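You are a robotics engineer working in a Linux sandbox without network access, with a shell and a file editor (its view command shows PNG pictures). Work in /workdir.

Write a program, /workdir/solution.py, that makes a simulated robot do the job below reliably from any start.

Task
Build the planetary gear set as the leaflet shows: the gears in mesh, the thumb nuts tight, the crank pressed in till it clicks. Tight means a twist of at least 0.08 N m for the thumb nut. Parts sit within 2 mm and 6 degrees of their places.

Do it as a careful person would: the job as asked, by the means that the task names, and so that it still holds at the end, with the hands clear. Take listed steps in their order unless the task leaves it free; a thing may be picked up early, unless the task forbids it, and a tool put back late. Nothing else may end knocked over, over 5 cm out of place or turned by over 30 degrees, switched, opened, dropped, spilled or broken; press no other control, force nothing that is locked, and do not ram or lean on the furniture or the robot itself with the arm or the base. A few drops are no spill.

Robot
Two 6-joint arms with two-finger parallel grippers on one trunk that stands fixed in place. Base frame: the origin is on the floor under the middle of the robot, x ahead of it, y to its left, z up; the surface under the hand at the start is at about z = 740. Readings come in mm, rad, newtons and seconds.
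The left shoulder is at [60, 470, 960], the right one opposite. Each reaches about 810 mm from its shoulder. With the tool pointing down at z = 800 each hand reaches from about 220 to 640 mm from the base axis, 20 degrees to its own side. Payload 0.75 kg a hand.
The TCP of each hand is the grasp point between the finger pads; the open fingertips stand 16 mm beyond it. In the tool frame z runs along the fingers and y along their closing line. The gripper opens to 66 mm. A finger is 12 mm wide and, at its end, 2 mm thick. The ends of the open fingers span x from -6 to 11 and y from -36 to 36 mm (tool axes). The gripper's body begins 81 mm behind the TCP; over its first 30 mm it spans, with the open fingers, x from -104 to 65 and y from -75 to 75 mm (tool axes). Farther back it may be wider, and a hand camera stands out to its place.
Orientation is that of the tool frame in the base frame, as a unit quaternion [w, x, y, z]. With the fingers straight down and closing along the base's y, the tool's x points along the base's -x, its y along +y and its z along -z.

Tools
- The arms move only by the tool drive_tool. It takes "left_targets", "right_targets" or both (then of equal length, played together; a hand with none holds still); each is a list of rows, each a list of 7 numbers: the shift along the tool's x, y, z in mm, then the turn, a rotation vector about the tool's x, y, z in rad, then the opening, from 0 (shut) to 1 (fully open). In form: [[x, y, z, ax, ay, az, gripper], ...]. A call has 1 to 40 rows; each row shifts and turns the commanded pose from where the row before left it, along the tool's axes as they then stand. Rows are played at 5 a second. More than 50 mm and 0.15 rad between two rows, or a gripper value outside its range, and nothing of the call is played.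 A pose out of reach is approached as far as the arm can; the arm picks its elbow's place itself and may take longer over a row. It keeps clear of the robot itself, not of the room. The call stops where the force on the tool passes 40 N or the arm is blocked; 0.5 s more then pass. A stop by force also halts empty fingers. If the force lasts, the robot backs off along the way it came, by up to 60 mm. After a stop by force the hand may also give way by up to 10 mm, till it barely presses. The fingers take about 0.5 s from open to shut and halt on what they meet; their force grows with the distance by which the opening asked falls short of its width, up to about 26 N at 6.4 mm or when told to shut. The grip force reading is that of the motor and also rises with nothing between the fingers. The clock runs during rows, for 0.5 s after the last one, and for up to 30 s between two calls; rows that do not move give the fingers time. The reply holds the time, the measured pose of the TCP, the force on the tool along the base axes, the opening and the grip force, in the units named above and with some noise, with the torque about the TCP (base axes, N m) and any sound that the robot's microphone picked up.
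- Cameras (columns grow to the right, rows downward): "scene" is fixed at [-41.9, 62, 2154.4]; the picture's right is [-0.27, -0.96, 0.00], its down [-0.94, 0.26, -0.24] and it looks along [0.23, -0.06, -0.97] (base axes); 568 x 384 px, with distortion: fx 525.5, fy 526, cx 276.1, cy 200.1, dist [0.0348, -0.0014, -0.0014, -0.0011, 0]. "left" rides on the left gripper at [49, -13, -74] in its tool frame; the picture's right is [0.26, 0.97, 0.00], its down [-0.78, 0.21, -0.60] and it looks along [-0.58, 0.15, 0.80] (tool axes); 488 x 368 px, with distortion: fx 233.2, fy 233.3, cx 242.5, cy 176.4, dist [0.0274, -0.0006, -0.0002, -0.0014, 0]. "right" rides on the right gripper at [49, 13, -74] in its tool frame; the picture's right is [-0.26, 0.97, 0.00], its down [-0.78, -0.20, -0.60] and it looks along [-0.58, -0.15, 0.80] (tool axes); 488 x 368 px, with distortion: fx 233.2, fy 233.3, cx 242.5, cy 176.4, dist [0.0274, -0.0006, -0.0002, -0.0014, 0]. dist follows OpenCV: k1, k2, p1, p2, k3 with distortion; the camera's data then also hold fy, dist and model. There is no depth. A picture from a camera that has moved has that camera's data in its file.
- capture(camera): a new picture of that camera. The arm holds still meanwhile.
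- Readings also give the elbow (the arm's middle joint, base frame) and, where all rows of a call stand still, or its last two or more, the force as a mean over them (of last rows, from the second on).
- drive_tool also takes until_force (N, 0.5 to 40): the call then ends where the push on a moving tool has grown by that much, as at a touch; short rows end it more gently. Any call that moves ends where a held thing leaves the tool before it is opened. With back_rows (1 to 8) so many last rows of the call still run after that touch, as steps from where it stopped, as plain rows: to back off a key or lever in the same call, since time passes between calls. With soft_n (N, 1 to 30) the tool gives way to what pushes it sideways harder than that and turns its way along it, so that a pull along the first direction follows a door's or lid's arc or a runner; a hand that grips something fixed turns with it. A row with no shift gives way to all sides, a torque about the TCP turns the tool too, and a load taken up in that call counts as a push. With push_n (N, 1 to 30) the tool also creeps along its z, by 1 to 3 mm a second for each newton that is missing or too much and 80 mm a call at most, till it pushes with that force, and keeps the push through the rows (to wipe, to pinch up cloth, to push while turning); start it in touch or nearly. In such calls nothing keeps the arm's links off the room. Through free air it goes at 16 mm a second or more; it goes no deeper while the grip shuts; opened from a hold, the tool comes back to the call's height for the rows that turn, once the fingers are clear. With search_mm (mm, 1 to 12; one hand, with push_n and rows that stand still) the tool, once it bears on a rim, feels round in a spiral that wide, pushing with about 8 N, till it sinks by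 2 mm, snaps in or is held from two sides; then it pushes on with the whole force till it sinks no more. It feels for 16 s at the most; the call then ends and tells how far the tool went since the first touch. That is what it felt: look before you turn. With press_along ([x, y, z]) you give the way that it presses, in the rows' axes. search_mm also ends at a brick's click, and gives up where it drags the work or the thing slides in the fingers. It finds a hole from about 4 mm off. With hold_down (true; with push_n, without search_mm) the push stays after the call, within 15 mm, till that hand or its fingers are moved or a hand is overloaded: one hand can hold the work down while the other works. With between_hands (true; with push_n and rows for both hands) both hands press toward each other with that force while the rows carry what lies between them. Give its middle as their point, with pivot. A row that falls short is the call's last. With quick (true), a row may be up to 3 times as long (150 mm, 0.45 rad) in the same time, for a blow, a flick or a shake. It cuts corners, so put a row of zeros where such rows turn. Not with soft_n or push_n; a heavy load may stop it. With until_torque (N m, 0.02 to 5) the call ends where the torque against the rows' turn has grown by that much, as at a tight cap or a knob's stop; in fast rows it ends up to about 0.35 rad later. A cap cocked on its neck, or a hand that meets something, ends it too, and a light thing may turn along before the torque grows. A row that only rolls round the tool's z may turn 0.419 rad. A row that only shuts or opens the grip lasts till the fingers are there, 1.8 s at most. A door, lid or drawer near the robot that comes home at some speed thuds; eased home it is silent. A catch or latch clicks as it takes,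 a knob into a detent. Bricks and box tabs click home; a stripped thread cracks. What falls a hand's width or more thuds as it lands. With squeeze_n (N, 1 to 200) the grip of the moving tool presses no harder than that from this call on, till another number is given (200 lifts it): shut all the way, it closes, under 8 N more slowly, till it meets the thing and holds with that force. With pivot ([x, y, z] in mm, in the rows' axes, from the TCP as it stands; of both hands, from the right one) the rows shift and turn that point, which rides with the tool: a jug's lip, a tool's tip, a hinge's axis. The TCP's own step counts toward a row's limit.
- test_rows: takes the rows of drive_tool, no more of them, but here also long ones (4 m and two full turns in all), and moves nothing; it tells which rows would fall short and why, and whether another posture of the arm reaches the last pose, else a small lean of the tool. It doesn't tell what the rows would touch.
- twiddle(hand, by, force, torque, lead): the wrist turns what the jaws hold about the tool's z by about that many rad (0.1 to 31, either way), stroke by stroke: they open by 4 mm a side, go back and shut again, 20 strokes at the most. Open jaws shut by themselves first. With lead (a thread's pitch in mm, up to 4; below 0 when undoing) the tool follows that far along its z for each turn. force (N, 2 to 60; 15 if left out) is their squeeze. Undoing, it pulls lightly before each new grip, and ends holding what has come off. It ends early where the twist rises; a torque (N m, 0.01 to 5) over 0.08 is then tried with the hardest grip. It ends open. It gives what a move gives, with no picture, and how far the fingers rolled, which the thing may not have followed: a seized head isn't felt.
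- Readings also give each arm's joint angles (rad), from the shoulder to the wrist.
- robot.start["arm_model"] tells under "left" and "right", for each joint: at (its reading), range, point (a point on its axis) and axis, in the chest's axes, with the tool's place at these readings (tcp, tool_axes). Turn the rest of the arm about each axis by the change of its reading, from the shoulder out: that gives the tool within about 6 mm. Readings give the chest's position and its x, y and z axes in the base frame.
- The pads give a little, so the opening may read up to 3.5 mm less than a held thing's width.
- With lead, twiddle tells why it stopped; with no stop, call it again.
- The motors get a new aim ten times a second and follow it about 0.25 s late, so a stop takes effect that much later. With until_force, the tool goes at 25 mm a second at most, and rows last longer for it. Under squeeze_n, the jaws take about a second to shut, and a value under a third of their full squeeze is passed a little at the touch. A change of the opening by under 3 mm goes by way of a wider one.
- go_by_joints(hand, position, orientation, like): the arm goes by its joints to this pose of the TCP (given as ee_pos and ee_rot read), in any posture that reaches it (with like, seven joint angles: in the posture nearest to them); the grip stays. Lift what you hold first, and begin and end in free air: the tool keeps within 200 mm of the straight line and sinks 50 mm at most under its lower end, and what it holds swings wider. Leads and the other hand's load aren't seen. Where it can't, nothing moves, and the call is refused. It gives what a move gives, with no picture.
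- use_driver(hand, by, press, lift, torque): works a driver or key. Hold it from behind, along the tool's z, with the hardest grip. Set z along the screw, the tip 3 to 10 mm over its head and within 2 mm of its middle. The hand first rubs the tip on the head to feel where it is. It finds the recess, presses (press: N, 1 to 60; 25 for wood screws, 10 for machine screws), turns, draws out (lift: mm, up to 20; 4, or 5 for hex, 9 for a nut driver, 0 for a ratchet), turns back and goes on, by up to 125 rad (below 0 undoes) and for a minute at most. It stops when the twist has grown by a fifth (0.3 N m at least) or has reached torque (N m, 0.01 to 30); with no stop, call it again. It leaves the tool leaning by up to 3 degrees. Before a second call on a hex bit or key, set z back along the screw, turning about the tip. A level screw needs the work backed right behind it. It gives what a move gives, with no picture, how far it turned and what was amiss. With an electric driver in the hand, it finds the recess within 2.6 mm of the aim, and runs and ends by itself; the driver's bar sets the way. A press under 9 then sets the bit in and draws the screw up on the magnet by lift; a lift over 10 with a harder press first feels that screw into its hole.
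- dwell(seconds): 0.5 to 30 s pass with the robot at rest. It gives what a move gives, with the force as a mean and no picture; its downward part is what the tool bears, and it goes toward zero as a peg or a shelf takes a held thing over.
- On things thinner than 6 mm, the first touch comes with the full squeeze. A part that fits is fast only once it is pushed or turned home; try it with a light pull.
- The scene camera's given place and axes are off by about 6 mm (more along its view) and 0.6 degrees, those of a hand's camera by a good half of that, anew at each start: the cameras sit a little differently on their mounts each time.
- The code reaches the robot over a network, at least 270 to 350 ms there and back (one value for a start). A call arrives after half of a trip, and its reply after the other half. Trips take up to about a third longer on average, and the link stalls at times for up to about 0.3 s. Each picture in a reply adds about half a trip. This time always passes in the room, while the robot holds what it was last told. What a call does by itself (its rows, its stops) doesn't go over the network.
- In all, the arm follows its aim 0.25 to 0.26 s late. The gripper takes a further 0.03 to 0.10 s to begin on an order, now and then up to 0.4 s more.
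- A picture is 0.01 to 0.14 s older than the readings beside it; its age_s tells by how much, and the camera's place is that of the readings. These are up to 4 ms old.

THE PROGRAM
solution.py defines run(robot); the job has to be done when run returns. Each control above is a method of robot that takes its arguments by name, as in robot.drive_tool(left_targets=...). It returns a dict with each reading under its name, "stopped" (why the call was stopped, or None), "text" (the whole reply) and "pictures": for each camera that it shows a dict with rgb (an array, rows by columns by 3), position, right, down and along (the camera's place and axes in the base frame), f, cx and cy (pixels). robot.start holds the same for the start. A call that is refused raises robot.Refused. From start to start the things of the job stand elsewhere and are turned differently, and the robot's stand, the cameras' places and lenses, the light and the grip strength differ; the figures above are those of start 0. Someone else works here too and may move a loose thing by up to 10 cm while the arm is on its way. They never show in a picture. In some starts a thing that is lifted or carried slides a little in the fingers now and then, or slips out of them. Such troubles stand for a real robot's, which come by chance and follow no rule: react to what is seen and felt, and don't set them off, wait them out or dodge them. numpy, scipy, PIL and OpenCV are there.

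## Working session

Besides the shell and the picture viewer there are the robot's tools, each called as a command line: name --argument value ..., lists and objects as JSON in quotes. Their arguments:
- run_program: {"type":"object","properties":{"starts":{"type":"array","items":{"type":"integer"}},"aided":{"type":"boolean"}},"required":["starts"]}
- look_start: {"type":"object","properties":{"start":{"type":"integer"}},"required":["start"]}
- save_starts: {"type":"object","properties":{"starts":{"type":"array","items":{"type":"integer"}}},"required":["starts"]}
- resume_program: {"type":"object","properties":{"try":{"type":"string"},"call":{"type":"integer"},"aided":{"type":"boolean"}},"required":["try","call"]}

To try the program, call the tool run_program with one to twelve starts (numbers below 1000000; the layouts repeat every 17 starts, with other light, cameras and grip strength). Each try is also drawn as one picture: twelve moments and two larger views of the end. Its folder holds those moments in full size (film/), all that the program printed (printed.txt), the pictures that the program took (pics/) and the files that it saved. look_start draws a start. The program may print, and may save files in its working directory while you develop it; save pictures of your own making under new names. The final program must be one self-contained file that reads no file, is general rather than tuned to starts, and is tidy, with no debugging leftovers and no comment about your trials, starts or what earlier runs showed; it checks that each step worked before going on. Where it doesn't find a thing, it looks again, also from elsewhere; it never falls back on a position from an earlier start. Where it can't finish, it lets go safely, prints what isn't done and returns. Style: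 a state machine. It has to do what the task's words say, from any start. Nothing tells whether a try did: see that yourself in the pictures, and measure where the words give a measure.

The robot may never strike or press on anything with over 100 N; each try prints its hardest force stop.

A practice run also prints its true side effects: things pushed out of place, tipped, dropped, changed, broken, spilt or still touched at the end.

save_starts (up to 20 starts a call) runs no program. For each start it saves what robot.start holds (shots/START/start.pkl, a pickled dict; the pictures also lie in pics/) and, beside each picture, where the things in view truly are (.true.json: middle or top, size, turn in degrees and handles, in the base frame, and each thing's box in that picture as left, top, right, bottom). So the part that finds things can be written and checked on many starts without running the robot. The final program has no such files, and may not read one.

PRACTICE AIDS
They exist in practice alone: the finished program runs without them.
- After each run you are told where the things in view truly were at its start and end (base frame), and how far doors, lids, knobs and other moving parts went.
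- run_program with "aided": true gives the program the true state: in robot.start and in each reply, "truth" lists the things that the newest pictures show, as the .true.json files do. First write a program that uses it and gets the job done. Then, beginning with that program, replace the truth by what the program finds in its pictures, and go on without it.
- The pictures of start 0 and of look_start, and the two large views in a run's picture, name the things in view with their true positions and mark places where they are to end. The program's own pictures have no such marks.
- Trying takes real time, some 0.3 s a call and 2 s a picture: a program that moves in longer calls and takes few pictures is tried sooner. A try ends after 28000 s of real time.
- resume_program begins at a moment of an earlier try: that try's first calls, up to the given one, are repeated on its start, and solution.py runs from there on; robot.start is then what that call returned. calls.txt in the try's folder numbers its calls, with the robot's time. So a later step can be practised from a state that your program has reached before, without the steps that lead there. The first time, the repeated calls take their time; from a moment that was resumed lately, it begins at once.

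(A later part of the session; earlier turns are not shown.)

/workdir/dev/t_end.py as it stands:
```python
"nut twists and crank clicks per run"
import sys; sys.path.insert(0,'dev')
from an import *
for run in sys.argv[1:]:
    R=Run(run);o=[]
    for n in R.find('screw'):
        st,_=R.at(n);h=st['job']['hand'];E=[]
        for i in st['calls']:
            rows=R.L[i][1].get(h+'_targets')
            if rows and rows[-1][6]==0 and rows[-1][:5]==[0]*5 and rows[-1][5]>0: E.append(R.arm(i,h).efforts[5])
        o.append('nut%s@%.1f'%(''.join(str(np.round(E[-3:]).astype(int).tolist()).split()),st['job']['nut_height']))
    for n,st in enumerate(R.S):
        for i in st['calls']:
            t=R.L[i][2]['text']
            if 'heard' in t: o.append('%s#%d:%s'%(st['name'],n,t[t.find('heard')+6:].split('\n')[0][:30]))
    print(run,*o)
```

run_program --starts '[71,72,75,76,77,78,79,80]' --aided true

```text
start 71: the program ran to its end; ended at 1599 s after 831 calls; force stops 0; side effects: none; picture: runs/024_start71/film.png
truly, at the start (base frame, mm): gear set base middle [388.0, 29.0, 775.0], turned -96.0 degrees; ball bearing middle [306.0, 321.0, 756.0], turned -90.0 degrees; ball bearing middle [306.0, 276.0, 756.0], turned -90.0 degrees; ball bearing middle [306.0, 231.0, 756.0], turned -90.0 degrees; ball bearing middle [306.0, 186.0, 756.0], turned -90.0 degrees; ring gear middle [418.0, -140.0, 747.0], turned -175.0 degrees; planet gear middle [245.0, -154.0, 751.0], turned 72.0 degrees; spacer sleeve middle [530.0, 229.0, 753.0], turned 91.0 degrees; planet gear middle [405.0, -306.0, 751.0], turned 31.0 degrees; planet gear middle [315.0, -326.0, 751.0], turned 151.0 degrees; spacer sleeve middle [273.0, 380.0, 753.0], turned 109.0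 degrees; guide roller middle [465.0, 171.0, 750.0], turned -78.0 degrees; guide roller middle [249.0, 271.0, 750.0], turned -83.0 degrees; guide roller middle [225.0, 342.0, 750.0], turned -175.0 degrees; sun gear middle [500.0, 320.0, 763.0], turned -49.0 degrees; spider plate middle [515.0, -302.0, 744.0], turned 164.0 degrees
truly, at the end (base frame, mm): gear set base middle [388.0, 29.0, 775.0], turned -97.0 degrees; ring gear middle [388.0, 29.0, 763.0], turned -173.0 degrees; planet gear middle [376.0, 57.0, 769.0], turned -21.0 degrees; planet gear middle [369.0, 5.0, 769.0], turned 60.0 degrees; planet gear middle [418.0, 26.0, 769.0], turned 100.0 degrees; guide roller middle [323.0, 37.0, 770.0], turned -97.0 degrees; guide roller middle [413.0, -31.0, 770.0], turned 19.0 degrees; guide roller middle [427.0, 81.0, 770.0], turned -130.0 degrees; sun gear middle [388.0, 29.0, 776.0], turned -152.0 degrees; spider plate middle [396.0, 28.0, 795.0], turned -97.0 degrees; thumb nut middle [417.0, 26.0, 807.0], turned -58.0 degrees; thumb nut middle [376.0, 57.0, 807.0], turned -1.0 degrees; thumb nut middle [369.0, 5.0, 807.0], turned 50.0 degrees; crank middle [405.0, 17.0, 818.0], turned -36.0 degrees; peg board middle [355.0, 254.0, 764.0], turned -90.0 degrees

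start 72: the program ran to its end; ended at 1532 s after 782 calls; force stops 0; side effects: none; picture: runs/024_start72/film.png
truly, at the start (base frame, mm): gear set base middle [471.0, -11.0, 775.0], turned -89.0 degrees; ball bearing middle [454.0, 302.0, 756.0], turned -90.0 degrees; ball bearing middle [454.0, 257.0, 756.0], turned -90.0 degrees; ball bearing middle [454.0, 212.0, 756.0], turned -90.0 degrees; ball bearing middle [454.0, 167.0, 756.0], turned -90.0 degrees; ring gear middle [465.0, -222.0, 747.0], turned 136.0 degrees; planet gear middle [611.0, 9.0, 751.0], turned 135.0 degrees; spacer sleeve middle [609.0, 235.0, 753.0], turned -36.0 degrees; planet gear middle [432.0, -364.0, 751.0], turned 7.0 degrees; spacer sleeve middle [376.0, 344.0, 753.0], turned 165.0 degrees; planet gear middle [454.0, -441.0, 751.0], turned 124.0 degrees; spacer sleeve middle [349.0, -31.0, 753.0], turned 58.0 degrees; guide roller middle [314.0, 105.0, 750.0], turned -65.0 degrees; guide roller middle [340.0, -101.0, 750.0], turned 67.0 degrees; guide roller middle [286.0, 219.0, 750.0], turned -15.0 degrees; sun gear middle [681.0, 139.0, 763.0], turned 107.0 degrees
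truly, at the end (base frame, mm): gear set base middle [399.0, -39.0, 775.0], turned -77.0 degrees; ring gear middle [399.0, -39.0, 763.0], turned 127.0 degrees; planet gear middle [391.0, -68.0, 769.0], turned -172.0 degrees; planet gear middle [378.0, -17.0, 769.0], turned 46.0 degrees; planet gear middle [429.0, -32.0, 769.0], turned -175.0 degrees; guide roller middle [418.0, 24.0, 770.0], turned -49.0 degrees; guide roller middle [336.0, -54.0, 770.0], turned 63.0 degrees; guide roller middle [444.0, -86.0, 770.0], turned 60.0 degrees; sun gear middle [399.0, -39.0, 776.0], turned 70.0 degrees; spider plate middle [406.0, -38.0, 795.0], turned -77.0 degrees; thumb nut middle [379.0, -17.0, 807.0], turned -12.0 degrees; thumb nut middle [391.0, -68.0, 807.0], turned 14.0 degrees; thumb nut middle [429.0, -32.0, 807.0], turned 43.0 degrees; crank middle [397.0, -60.0, 818.0], turned -94.0 degrees; peg board middle [503.0, 235.0, 764.0], turned -90.0 degrees

start 75: the program ran to its end; ended at 1519 s after 829 calls; force stops 0; side effects: none; picture: runs/024_start75/film.png
truly, at the start (base frame, mm): gear set base middle [424.0, 100.0, 775.0], turned -90.0 degrees; ball bearing middle [377.0, 399.0, 756.0], turned -90.0 degrees; ball bearing middle [376.0, 354.0, 756.0], turned -90.0 degrees; ball bearing middle [376.0, 309.0, 756.0], turned -90.0 degrees; ball bearing middle [376.0, 264.0, 756.0], turned -90.0 degrees; ring gear middle [552.0, -96.0, 747.0], turned 4.0 degrees; planet gear middle [350.0, -71.0, 751.0], turned -171.0 degrees; spacer sleeve middle [577.0, 225.0, 753.0], turned 78.0 degrees; planet gear middle [398.0, -170.0, 751.0], turned 70.0 degrees; spacer sleeve middle [550.0, 310.0, 753.0], turned 49.0 degrees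; planet gear middle [334.0, -208.0, 751.0], turned 90.0 degrees; spacer sleeve middle [421.0, 345.0, 759.0], turned 134.0 degrees; guide roller middle [538.0, 159.0, 750.0], turned 73.0 degrees; guide roller middle [478.0, 462.0, 750.0], turned -152.0 degrees; guide roller middle [225.0, 408.0, 750.0], turned 89.0 degrees; sun gear middle [549.0, 358.0, 763.0], turned 124.0 degrees
truly, at the end (base frame, mm): gear set base middle [370.0, 48.0, 775.0], turned -92.0 degrees; ring gear middle [371.0, 48.0, 763.0], turned 23.0 degrees; planet gear middle [356.0, 75.0, 769.0], turned -127.0 degrees; planet gear middle [354.0, 23.0, 769.0], turned 96.0 degrees; planet gear middle [400.0, 47.0, 769.0], turned -167.0 degrees; guide roller middle [401.0, -10.0, 770.0], turned 33.0 degrees; guide roller middle [305.0, 51.0, 770.0], turned 139.0 degrees; guide roller middle [406.0, 103.0, 770.0], turned 70.0 degrees; spider plate middle [377.0, 48.0, 795.0], turned -92.0 degrees; thumb nut middle [400.0, 47.0, 807.0], turned -119.0 degrees; thumb nut middle [356.0, 75.0, 807.0], turned 30.0 degrees; thumb nut middle [354.0, 23.0, 807.0], turned -129.0 degrees; crank middle [352.0, 59.0, 818.0], turned 147.0 degrees; peg board middle [425.0, 331.0, 764.0], turned -91.0 degrees

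start 76: the program ran to its end; ended at 1559 s after 795 calls; force stops 0; side effects: none; picture: runs/024_start76/film.png
truly, at the start (base frame, mm): gear set base middle [434.0, 20.0, 775.0], turned -87.0 degrees; ball bearing middle [391.0, 294.0, 756.0], turned -94.0 degrees; ball bearing middle [388.0, 249.0, 756.0], turned -94.0 degrees; ball bearing middle [385.0, 205.0, 756.0], turned -94.0 degrees; ball bearing middle [382.0, 160.0, 756.0], turned -94.0 degrees; ring gear middle [489.0, -178.0, 747.0], turned 25.0 degrees; planet gear middle [295.0, -125.0, 751.0], turned 6.0 degrees; spacer sleeve middle [280.0, -57.0, 753.0], turned -95.0 degrees; planet gear middle [294.0, -233.0, 751.0], turned -162.0 degrees; spacer sleeve middle [248.0, 148.0, 753.0], turned 158.0 degrees; planet gear middle [433.0, -319.0, 751.0], turned -143.0 degrees; spacer sleeve middle [271.0, 189.0, 753.0], turned -104.0 degrees; guide roller middle [326.0, 283.0, 750.0], turned -85.0 degrees; guide roller middle [262.0, 87.0, 750.0], turned -88.0 degrees; guide roller middle [246.0, 11.0, 750.0], turned 126.0 degrees; sun gear middle [469.0, 389.0, 763.0], turned -180.0 degrees
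truly, at the end (base frame, mm): gear set base middle [392.0, 43.0, 775.0], turned -97.0 degrees; ring gear middle [393.0, 44.0, 763.0], turned 71.0 degrees; planet gear middle [381.0, 72.0, 769.0], turned -52.0 degrees; planet gear middle [422.0, 40.0, 769.0], turned 111.0 degrees; planet gear middle [374.0, 20.0, 769.0], turned -109.0 degrees; guide roller middle [432.0, 95.0, 770.0], turned -89.0 degrees; guide roller middle [328.0, 52.0, 770.0], turned -80.0 degrees; guide roller middle [418.0, -17.0, 770.0], turned 43.0 degrees; spider plate middle [389.0, 51.0, 795.0], turned 23.0 degrees; thumb nut middle [381.0, 71.0, 807.0], turned -74.0 degrees; thumb nut middle [422.0, 39.0, 807.0], turned -87.0 degrees; thumb nut middle [374.0, 19.0, 807.0], turned 171.0 degrees; crank middle [375.0, 56.0, 818.0], turned 144.0 degrees; peg board middle [435.0, 224.0, 764.0], turned -94.0 degrees

start 77: the program ran to its end; ended at 1633 s after 828 calls; force stops 0; side effects: none; picture: runs/024_start77/film.png
truly, at the start (base frame, mm): gear set base middle [421.0, -80.0, 775.0], turned -92.0 degrees; ball bearing middle [405.0, 252.0, 756.0], turned -91.0 degrees; ball bearing middle [404.0, 207.0, 756.0], turned -90.0 degrees; ball bearing middle [404.0, 162.0, 756.0], turned -90.0 degrees; ball bearing middle [404.0, 117.0, 756.0], turned -90.0 degrees; ring gear middle [484.0, -293.0, 747.0], turned -132.0 degrees; planet gear middle [334.0, -210.0, 751.0], turned -80.0 degrees; spacer sleeve middle [599.0, 12.0, 753.0], turned -22.0 degrees; planet gear middle [567.0, -475.0, 751.0], turned -102.0 degrees; spacer sleeve middle [347.0, 42.0, 753.0], turned -9.0 degrees; planet gear middle [322.0, -332.0, 751.0], turned -60.0 degrees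; spacer sleeve middle [263.0, 162.0, 753.0], turned -154.0 degrees; guide roller middle [257.0, -92.0, 750.0], turned -52.0 degrees; guide roller middle [520.0, 308.0, 750.0], turned 126.0 degrees; guide roller middle [278.0, 53.0, 750.0], turned 143.0 degrees; sun gear middle [594.0, 228.0, 763.0], turned 5.0 degrees
truly, at the end (base frame, mm): gear set base middle [387.0, -49.0, 775.0], turned -91.0 degrees; ring gear middle [387.0, -49.0, 763.0], turned -140.0 degrees; planet gear middle [373.0, -23.0, 769.0], turned -62.0 degrees; guide roller middle [322.0, -48.0, 770.0], turned 140.0 degrees; spider plate middle [394.0, -49.0, 795.0], turned -90.0 degrees; thumb nut middle [372.0, -74.0, 807.0], turned -153.0 degrees; crank middle [377.0, -67.0, 818.0], turned -120.0 degrees; peg board middle [454.0, 185.0, 764.0], turned -90.0 degrees

start 78: the program ran to its end; ended at 1382 s after 707 calls; force stops 0; side effects: none; picture: runs/024_start78/film.png
truly, at the start (base frame, mm): gear set base middle [488.0, 24.0, 775.0], turned 97.0 degrees; ball bearing middle [383.0, 301.0, 756.0], turned -89.0 degrees; ball bearing middle [383.0, 256.0, 756.0], turned -89.0 degrees; ball bearing middle [384.0, 211.0, 756.0], turned -89.0 degrees; ball bearing middle [384.0, 166.0, 756.0], turned -89.0 degrees; ring gear middle [512.0, -157.0, 747.0], turned 114.0 degrees; planet gear middle [273.0, -358.0, 751.0], turned -134.0 degrees; spacer sleeve middle [327.0, 85.0, 753.0], turned 139.0 degrees; planet gear middle [260.0, -99.0, 751.0], turned 4.0 degrees; spacer sleeve middle [561.0, 151.0, 753.0], turned -106.0 degrees; planet gear middle [423.0, -354.0, 751.0], turned 107.0 degrees; spacer sleeve middle [334.0, -57.0, 753.0], turned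 167.0 degrees; guide roller middle [285.0, 320.0, 750.0], turned -159.0 degrees; guide roller middle [404.0, 363.0, 750.0], turned 34.0 degrees; guide roller middle [482.0, 398.0, 750.0], turned 172.0 degrees; sun gear middle [265.0, 202.0, 763.0], turned 169.0 degrees
truly, at the end (base frame, mm): gear set base middle [392.0, 45.0, 775.0], turned 94.0 degrees; ring gear middle [392.0, 45.0, 763.0], turned 67.0 degrees; planet gear middle [408.0, 20.0, 769.0], turned 43.0 degrees; planet gear middle [405.0, 72.0, 769.0], turned 64.0 degrees; planet gear middle [362.0, 43.0, 769.0], turned 64.0 degrees; guide roller middle [457.0, 49.0, 770.0], turned -69.0 degrees; guide roller middle [363.0, -13.0, 770.0], turned -15.0 degrees; guide roller middle [355.0, 99.0, 770.0], turned 126.0 degrees; spider plate middle [395.0, 39.0, 795.0], turned -146.0 degrees; thumb nut middle [362.0, 43.0, 807.0], turned -2.0 degrees; thumb nut middle [408.0, 20.0, 807.0], turned -149.0 degrees; thumb nut middle [405.0, 72.0, 807.0], turned -86.0 degrees; crank middle [375.0, 59.0, 818.0], turned 139.0 degrees; peg board middle [432.0, 234.0, 764.0], turned -89.0 degrees

start 79: the program ran to its end; ended at 1489 s after 802 calls; force stops 0; side effects: none; picture: runs/024_start79/film.png
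truly, at the start (base frame, mm): gear set base middle [440.0, 45.0, 775.0], turned 23.0 degrees; ball bearing middle [413.0, 332.0, 756.0], turned -91.0 degrees; ball bearing middle [412.0, 287.0, 756.0], turned -91.0 degrees; ball bearing middle [411.0, 242.0, 756.0], turned -91.0 degrees; ball bearing middle [410.0, 197.0, 756.0], turned -91.0 degrees; ring gear middle [530.0, -139.0, 747.0], turned 178.0 degrees; planet gear middle [313.0, -191.0, 751.0], turned -37.0 degrees; spacer sleeve middle [320.0, 202.0, 753.0], turned -144.0 degrees; planet gear middle [359.0, -265.0, 751.0], turned 15.0 degrees; spacer sleeve middle [588.0, 85.0, 753.0], turned 25.0 degrees; planet gear middle [429.0, -337.0, 751.0], turned -87.0 degrees; spacer sleeve middle [340.0, 311.0, 753.0], turned -30.0 degrees; guide roller middle [267.0, -31.0, 750.0], turned 35.0 degrees; guide roller middle [284.0, 317.0, 750.0], turned -165.0 degrees; guide roller middle [510.0, 436.0, 750.0], turned -104.0 degrees; sun gear middle [253.0, 234.0, 763.0], turned -145.0 degrees
truly, at the end (base frame, mm): gear set base middle [392.0, 50.0, 775.0], turned 23.0 degrees; ring gear middle [393.0, 50.0, 763.0], turned -154.0 degrees; planet gear middle [374.0, 26.0, 769.0], turned -29.0 degrees; planet gear middle [423.0, 46.0, 769.0], turned -48.0 degrees; planet gear middle [381.0, 78.0, 769.0], turned 9.0 degrees; guide roller middle [417.0, -11.0, 770.0], turned 85.0 degrees; guide roller middle [432.0, 102.0, 770.0], turned 175.0 degrees; guide roller middle [328.0, 58.0, 770.0], turned -156.0 degrees; sun gear middle [393.0, 49.0, 776.0], turned -140.0 degrees; spider plate middle [400.0, 48.0, 795.0], turned -98.0 degrees; thumb nut middle [374.0, 26.0, 807.0], turned -2.0 degrees;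 thumb nut middle [381.0, 78.0, 807.0], turned -134.0 degrees; thumb nut middle [422.0, 46.0, 807.0], turned -56.0 degrees; crank middle [409.0, 37.0, 818.0], turned -37.0 degrees; peg board middle [460.0, 263.0, 764.0], turned -91.0 degrees
Stopped in carry: stopped in row 10 (left hand): the held thing left the tool; the comma
Stopped in carry: stopped in row 21 (left hand): the held thing left the tool; the comma

start 80: the program ran to its end; ended at 1395 s after 708 calls; force stops 0; side effects: none; picture: runs/024_start80/film.png
truly, at the start (base frame, mm): gear set base middle [421.0, -42.0, 775.0], turned -112.0 degrees; ball bearing middle [438.0, 279.0, 756.0], turned -100.0 degrees; ball bearing middle [430.0, 235.0, 756.0], turned -100.0 degrees; ball bearing middle [422.0, 190.0, 756.0], turned -100.0 degrees; ball bearing middle [415.0, 146.0, 756.0], turned -100.0 degrees; ring gear middle [521.0, -232.0, 747.0], turned -92.0 degrees; planet gear middle [570.0, -328.0, 751.0], turned 177.0 degrees; spacer sleeve middle [547.0, 342.0, 753.0], turned 117.0 degrees; planet gear middle [526.0, -398.0, 751.0], turned 174.0 degrees; spacer sleeve middle [480.0, 188.0, 759.0], turned 72.0 degrees; planet gear middle [231.0, -323.0, 751.0], turned -175.0 degrees; spacer sleeve middle [255.0, -56.0, 753.0], turned 146.0 degrees; guide roller middle [561.0, 67.0, 750.0], turned -80.0 degrees; guide roller middle [335.0, 253.0, 750.0], turned 138.0 degrees; guide roller middle [278.0, 178.0, 750.0], turned -156.0 degrees; sun gear middle [310.0, 106.0, 763.0], turned -99.0 degrees
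truly, at the end (base frame, mm): gear set base middle [403.0, -45.0, 775.0], turned -117.0 degrees; ring gear middle [404.0, -45.0, 763.0], turned -46.0 degrees; planet gear middle [402.0, -15.0, 769.0], turned -149.0 degrees; planet gear middle [378.0, -61.0, 769.0], turned -167.0 degrees; planet gear middle [430.0, -59.0, 769.0], turned -88.0 degrees; guide roller middle [406.0, -110.0, 770.0], turned -84.0 degrees; guide roller middle [458.0, -9.0, 770.0], turned -143.0 degrees; guide roller middle [345.0, -15.0, 770.0], turned -153.0 degrees; sun gear middle [403.0, -45.0, 776.0], turned -101.0 degrees; spider plate middle [396.0, -49.0, 795.0], turned 123.0 degrees; thumb nut middle [378.0, -61.0, 807.0], turned 15.0 degrees; thumb nut middle [430.0, -58.0, 807.0], turned 11.0 degrees; thumb nut middle [402.0, -15.0, 807.0], turned 15.0 degrees; crank middle [396.0, -27.0, 818.0], turned 109.0 degrees; peg board middle [476.0, 204.0, 764.0], turned -100.0 degrees
```

```bash
cd /workdir; R=$(ls runs | grep ^024); python dev/brief.py $R; python dev/t_end.py $R; ls runs/024_start77; cat runs/024_start77/printed.txt | head
```

```text
024_start71 be be be be riw3+3#45 REcarry#46 riP2w8#48 EXAMINE#51 NUDGE#52 ro row3+8#69 EXAMINE#72 ro pl pl pl su sl sl slw1 spw1 nu> nu N7 nuw1 N7 nu> nuw3+3#192 REcarry#193 nuw1 N7 cr> cr PRESS#213 FINISH#217 t1599 
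024_start72 ro> sl> SLIDE_BASE#16 be be be be ri NUDGE#62 ro ro ro pl pl plw1 su> su sl slw7#148 sl sp nu N7 nu N7 nu N7 cr> cr PRESS#213 FINISH#217 t1532 
024_start75 SLIDE_BASE#4 bew1 be be be LOOK_AROUN#44 ri row1 row1 row1 pl pl plw1 su slw1 sl sl sp nu N7 nuw3+3#168 REcarry#169 nu N7 nu> nu N7 cr> cr PRESS#205 FINISH#209 t1519 
024_start76 SLIDE_BASE#4 SLIDE_BASE#6 bew1 be be be ri NUDGE#52 ro ro ro pl plw1 plw1 su sl sl EXAMINE#135 LOOK_AROUN#139 sl spw1 nu N7 nu N7 nu> nu N7 cr> cr-2 PRESS#207 FINISH#211 t1559 
024_start77 SLIDE_BASE#4 be be be be ri ro ro ro pl plw1 pl suw1 sl sl sl sp nu> nu N7 nu> nu N7 nu> nuw2#193 N7 cr> cr PRESS#211 FINISH#215 t1633 
024_start78 sl> SLIDE_BASE#10 be be be be ri NUDGE#56 ro ro ro pl pl pl su sl sl sl sp nu> nuw1 N7 nu> nu N7 nu> nu N7 cr> cr PRESS#219 FINISH#223 t1382 
024_start79 SLIDE_BASE#4 be be be be LOOK_AROUN#44 ri ro ro row1 pl pl pl su slw1 sl sl sp nuw1 N7 nu> nu N7 nu> nu N7 REcarry#200 LOOK_AROUN#201 LOOK_AROUN#204 REcarry#209 LOOK_AROUN#210 cr> cr PRESS#224 FINISH#228 t1489 
024_start80 SLIDE_BASE#4 cr> be be be be ri NUDGE#56 ro ro ro plw1 pl plw1 su sl sl sl sp nu N7 nu> nu N7 nu> nu N7 cr PRESS#207 FINISH#211 t1395 
024_start71 nut[304,286,459]@59.5 nut[328,269,418]@59.5 nut[223,259,398]@59.4 press#213: snap
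024_start72 nut[236,293,508]@59.5 nut[275,255,418]@59.5 nut[304,314,485]@59.5 press#213: snap
024_start75 nut[229,319,521]@59.5 nut[301,261,469]@59.5 nut[217,297,484]@59.5 press#205: snap
024_start76 nut[281,269,339]@59.4 nut[173,301,358]@59.4 nut[257,261,362]@59.5 insert#205: snap
024_start77 nut[228,263,382]@59.4 nut[286,285,414]@59.5 nut[278,303,453]@59.5 press#211: snap
024_start78 nut[292,282,450]@59.5 nut[219,267,482]@59.5 nut[237,242,488]@59.5 press#219: snap
024_start79 nut[279,246,469]@59.5 nut[266,255,503]@59.5 nut[221,252,461]@59.5 press#224: snap
024_start80 nut[124,478,432]@59.5 nut[268,253,465]@59.5 nut[247,288,417]@59.5 press#207: snap
calls.txt
film
film.png
log.pkl
pics
printed.txt
solution.py
```

View /workdir/runs/024_start77/film.png

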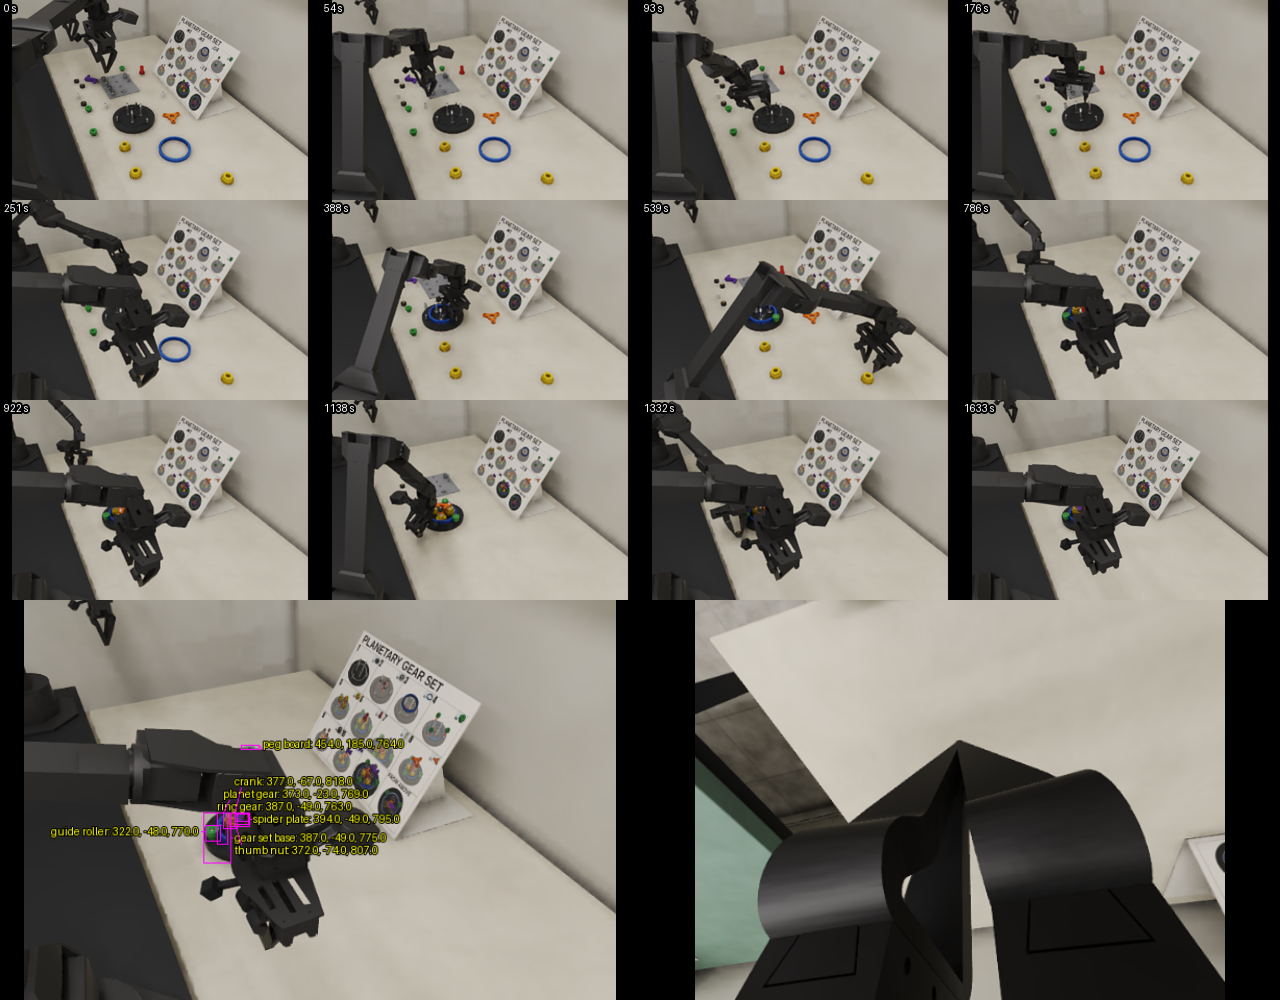

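```bash
cd /workdir && cat src/*.py > solution.py && python solution.py && wc -l solution.py && grep -n -i -E "truth|open\(|pickle|import |debug|todo|start[0-9]|trial" solution.py
```

```text
2119 solution.py
1:import math
2:from collections import Counter, namedtuple
3:from contextlib import suppress
4:from copy import copy
5:from functools import cached_property, lru_cache
6:from itertools import combinations, islice, product
8:import cv2
9:import numpy as np
10:from scipy.optimize import least_squares
11:from scipy.spatial import ConvexHull, cKDTree
12:from scipy.spatial.transform import Rotation
1459:        self.todo = list(STEPS)
1474:            return self.give_up if self.todo else None
1483:        return self.todo[0]
1671:        if not self.todo:
2101:        self.todo.pop(0)
2106:        for name, count in Counter(step.kind.name for step in self.todo).items():
2108:        if self.todo:
2109:            self.todo, self.base_goal = [], None
```

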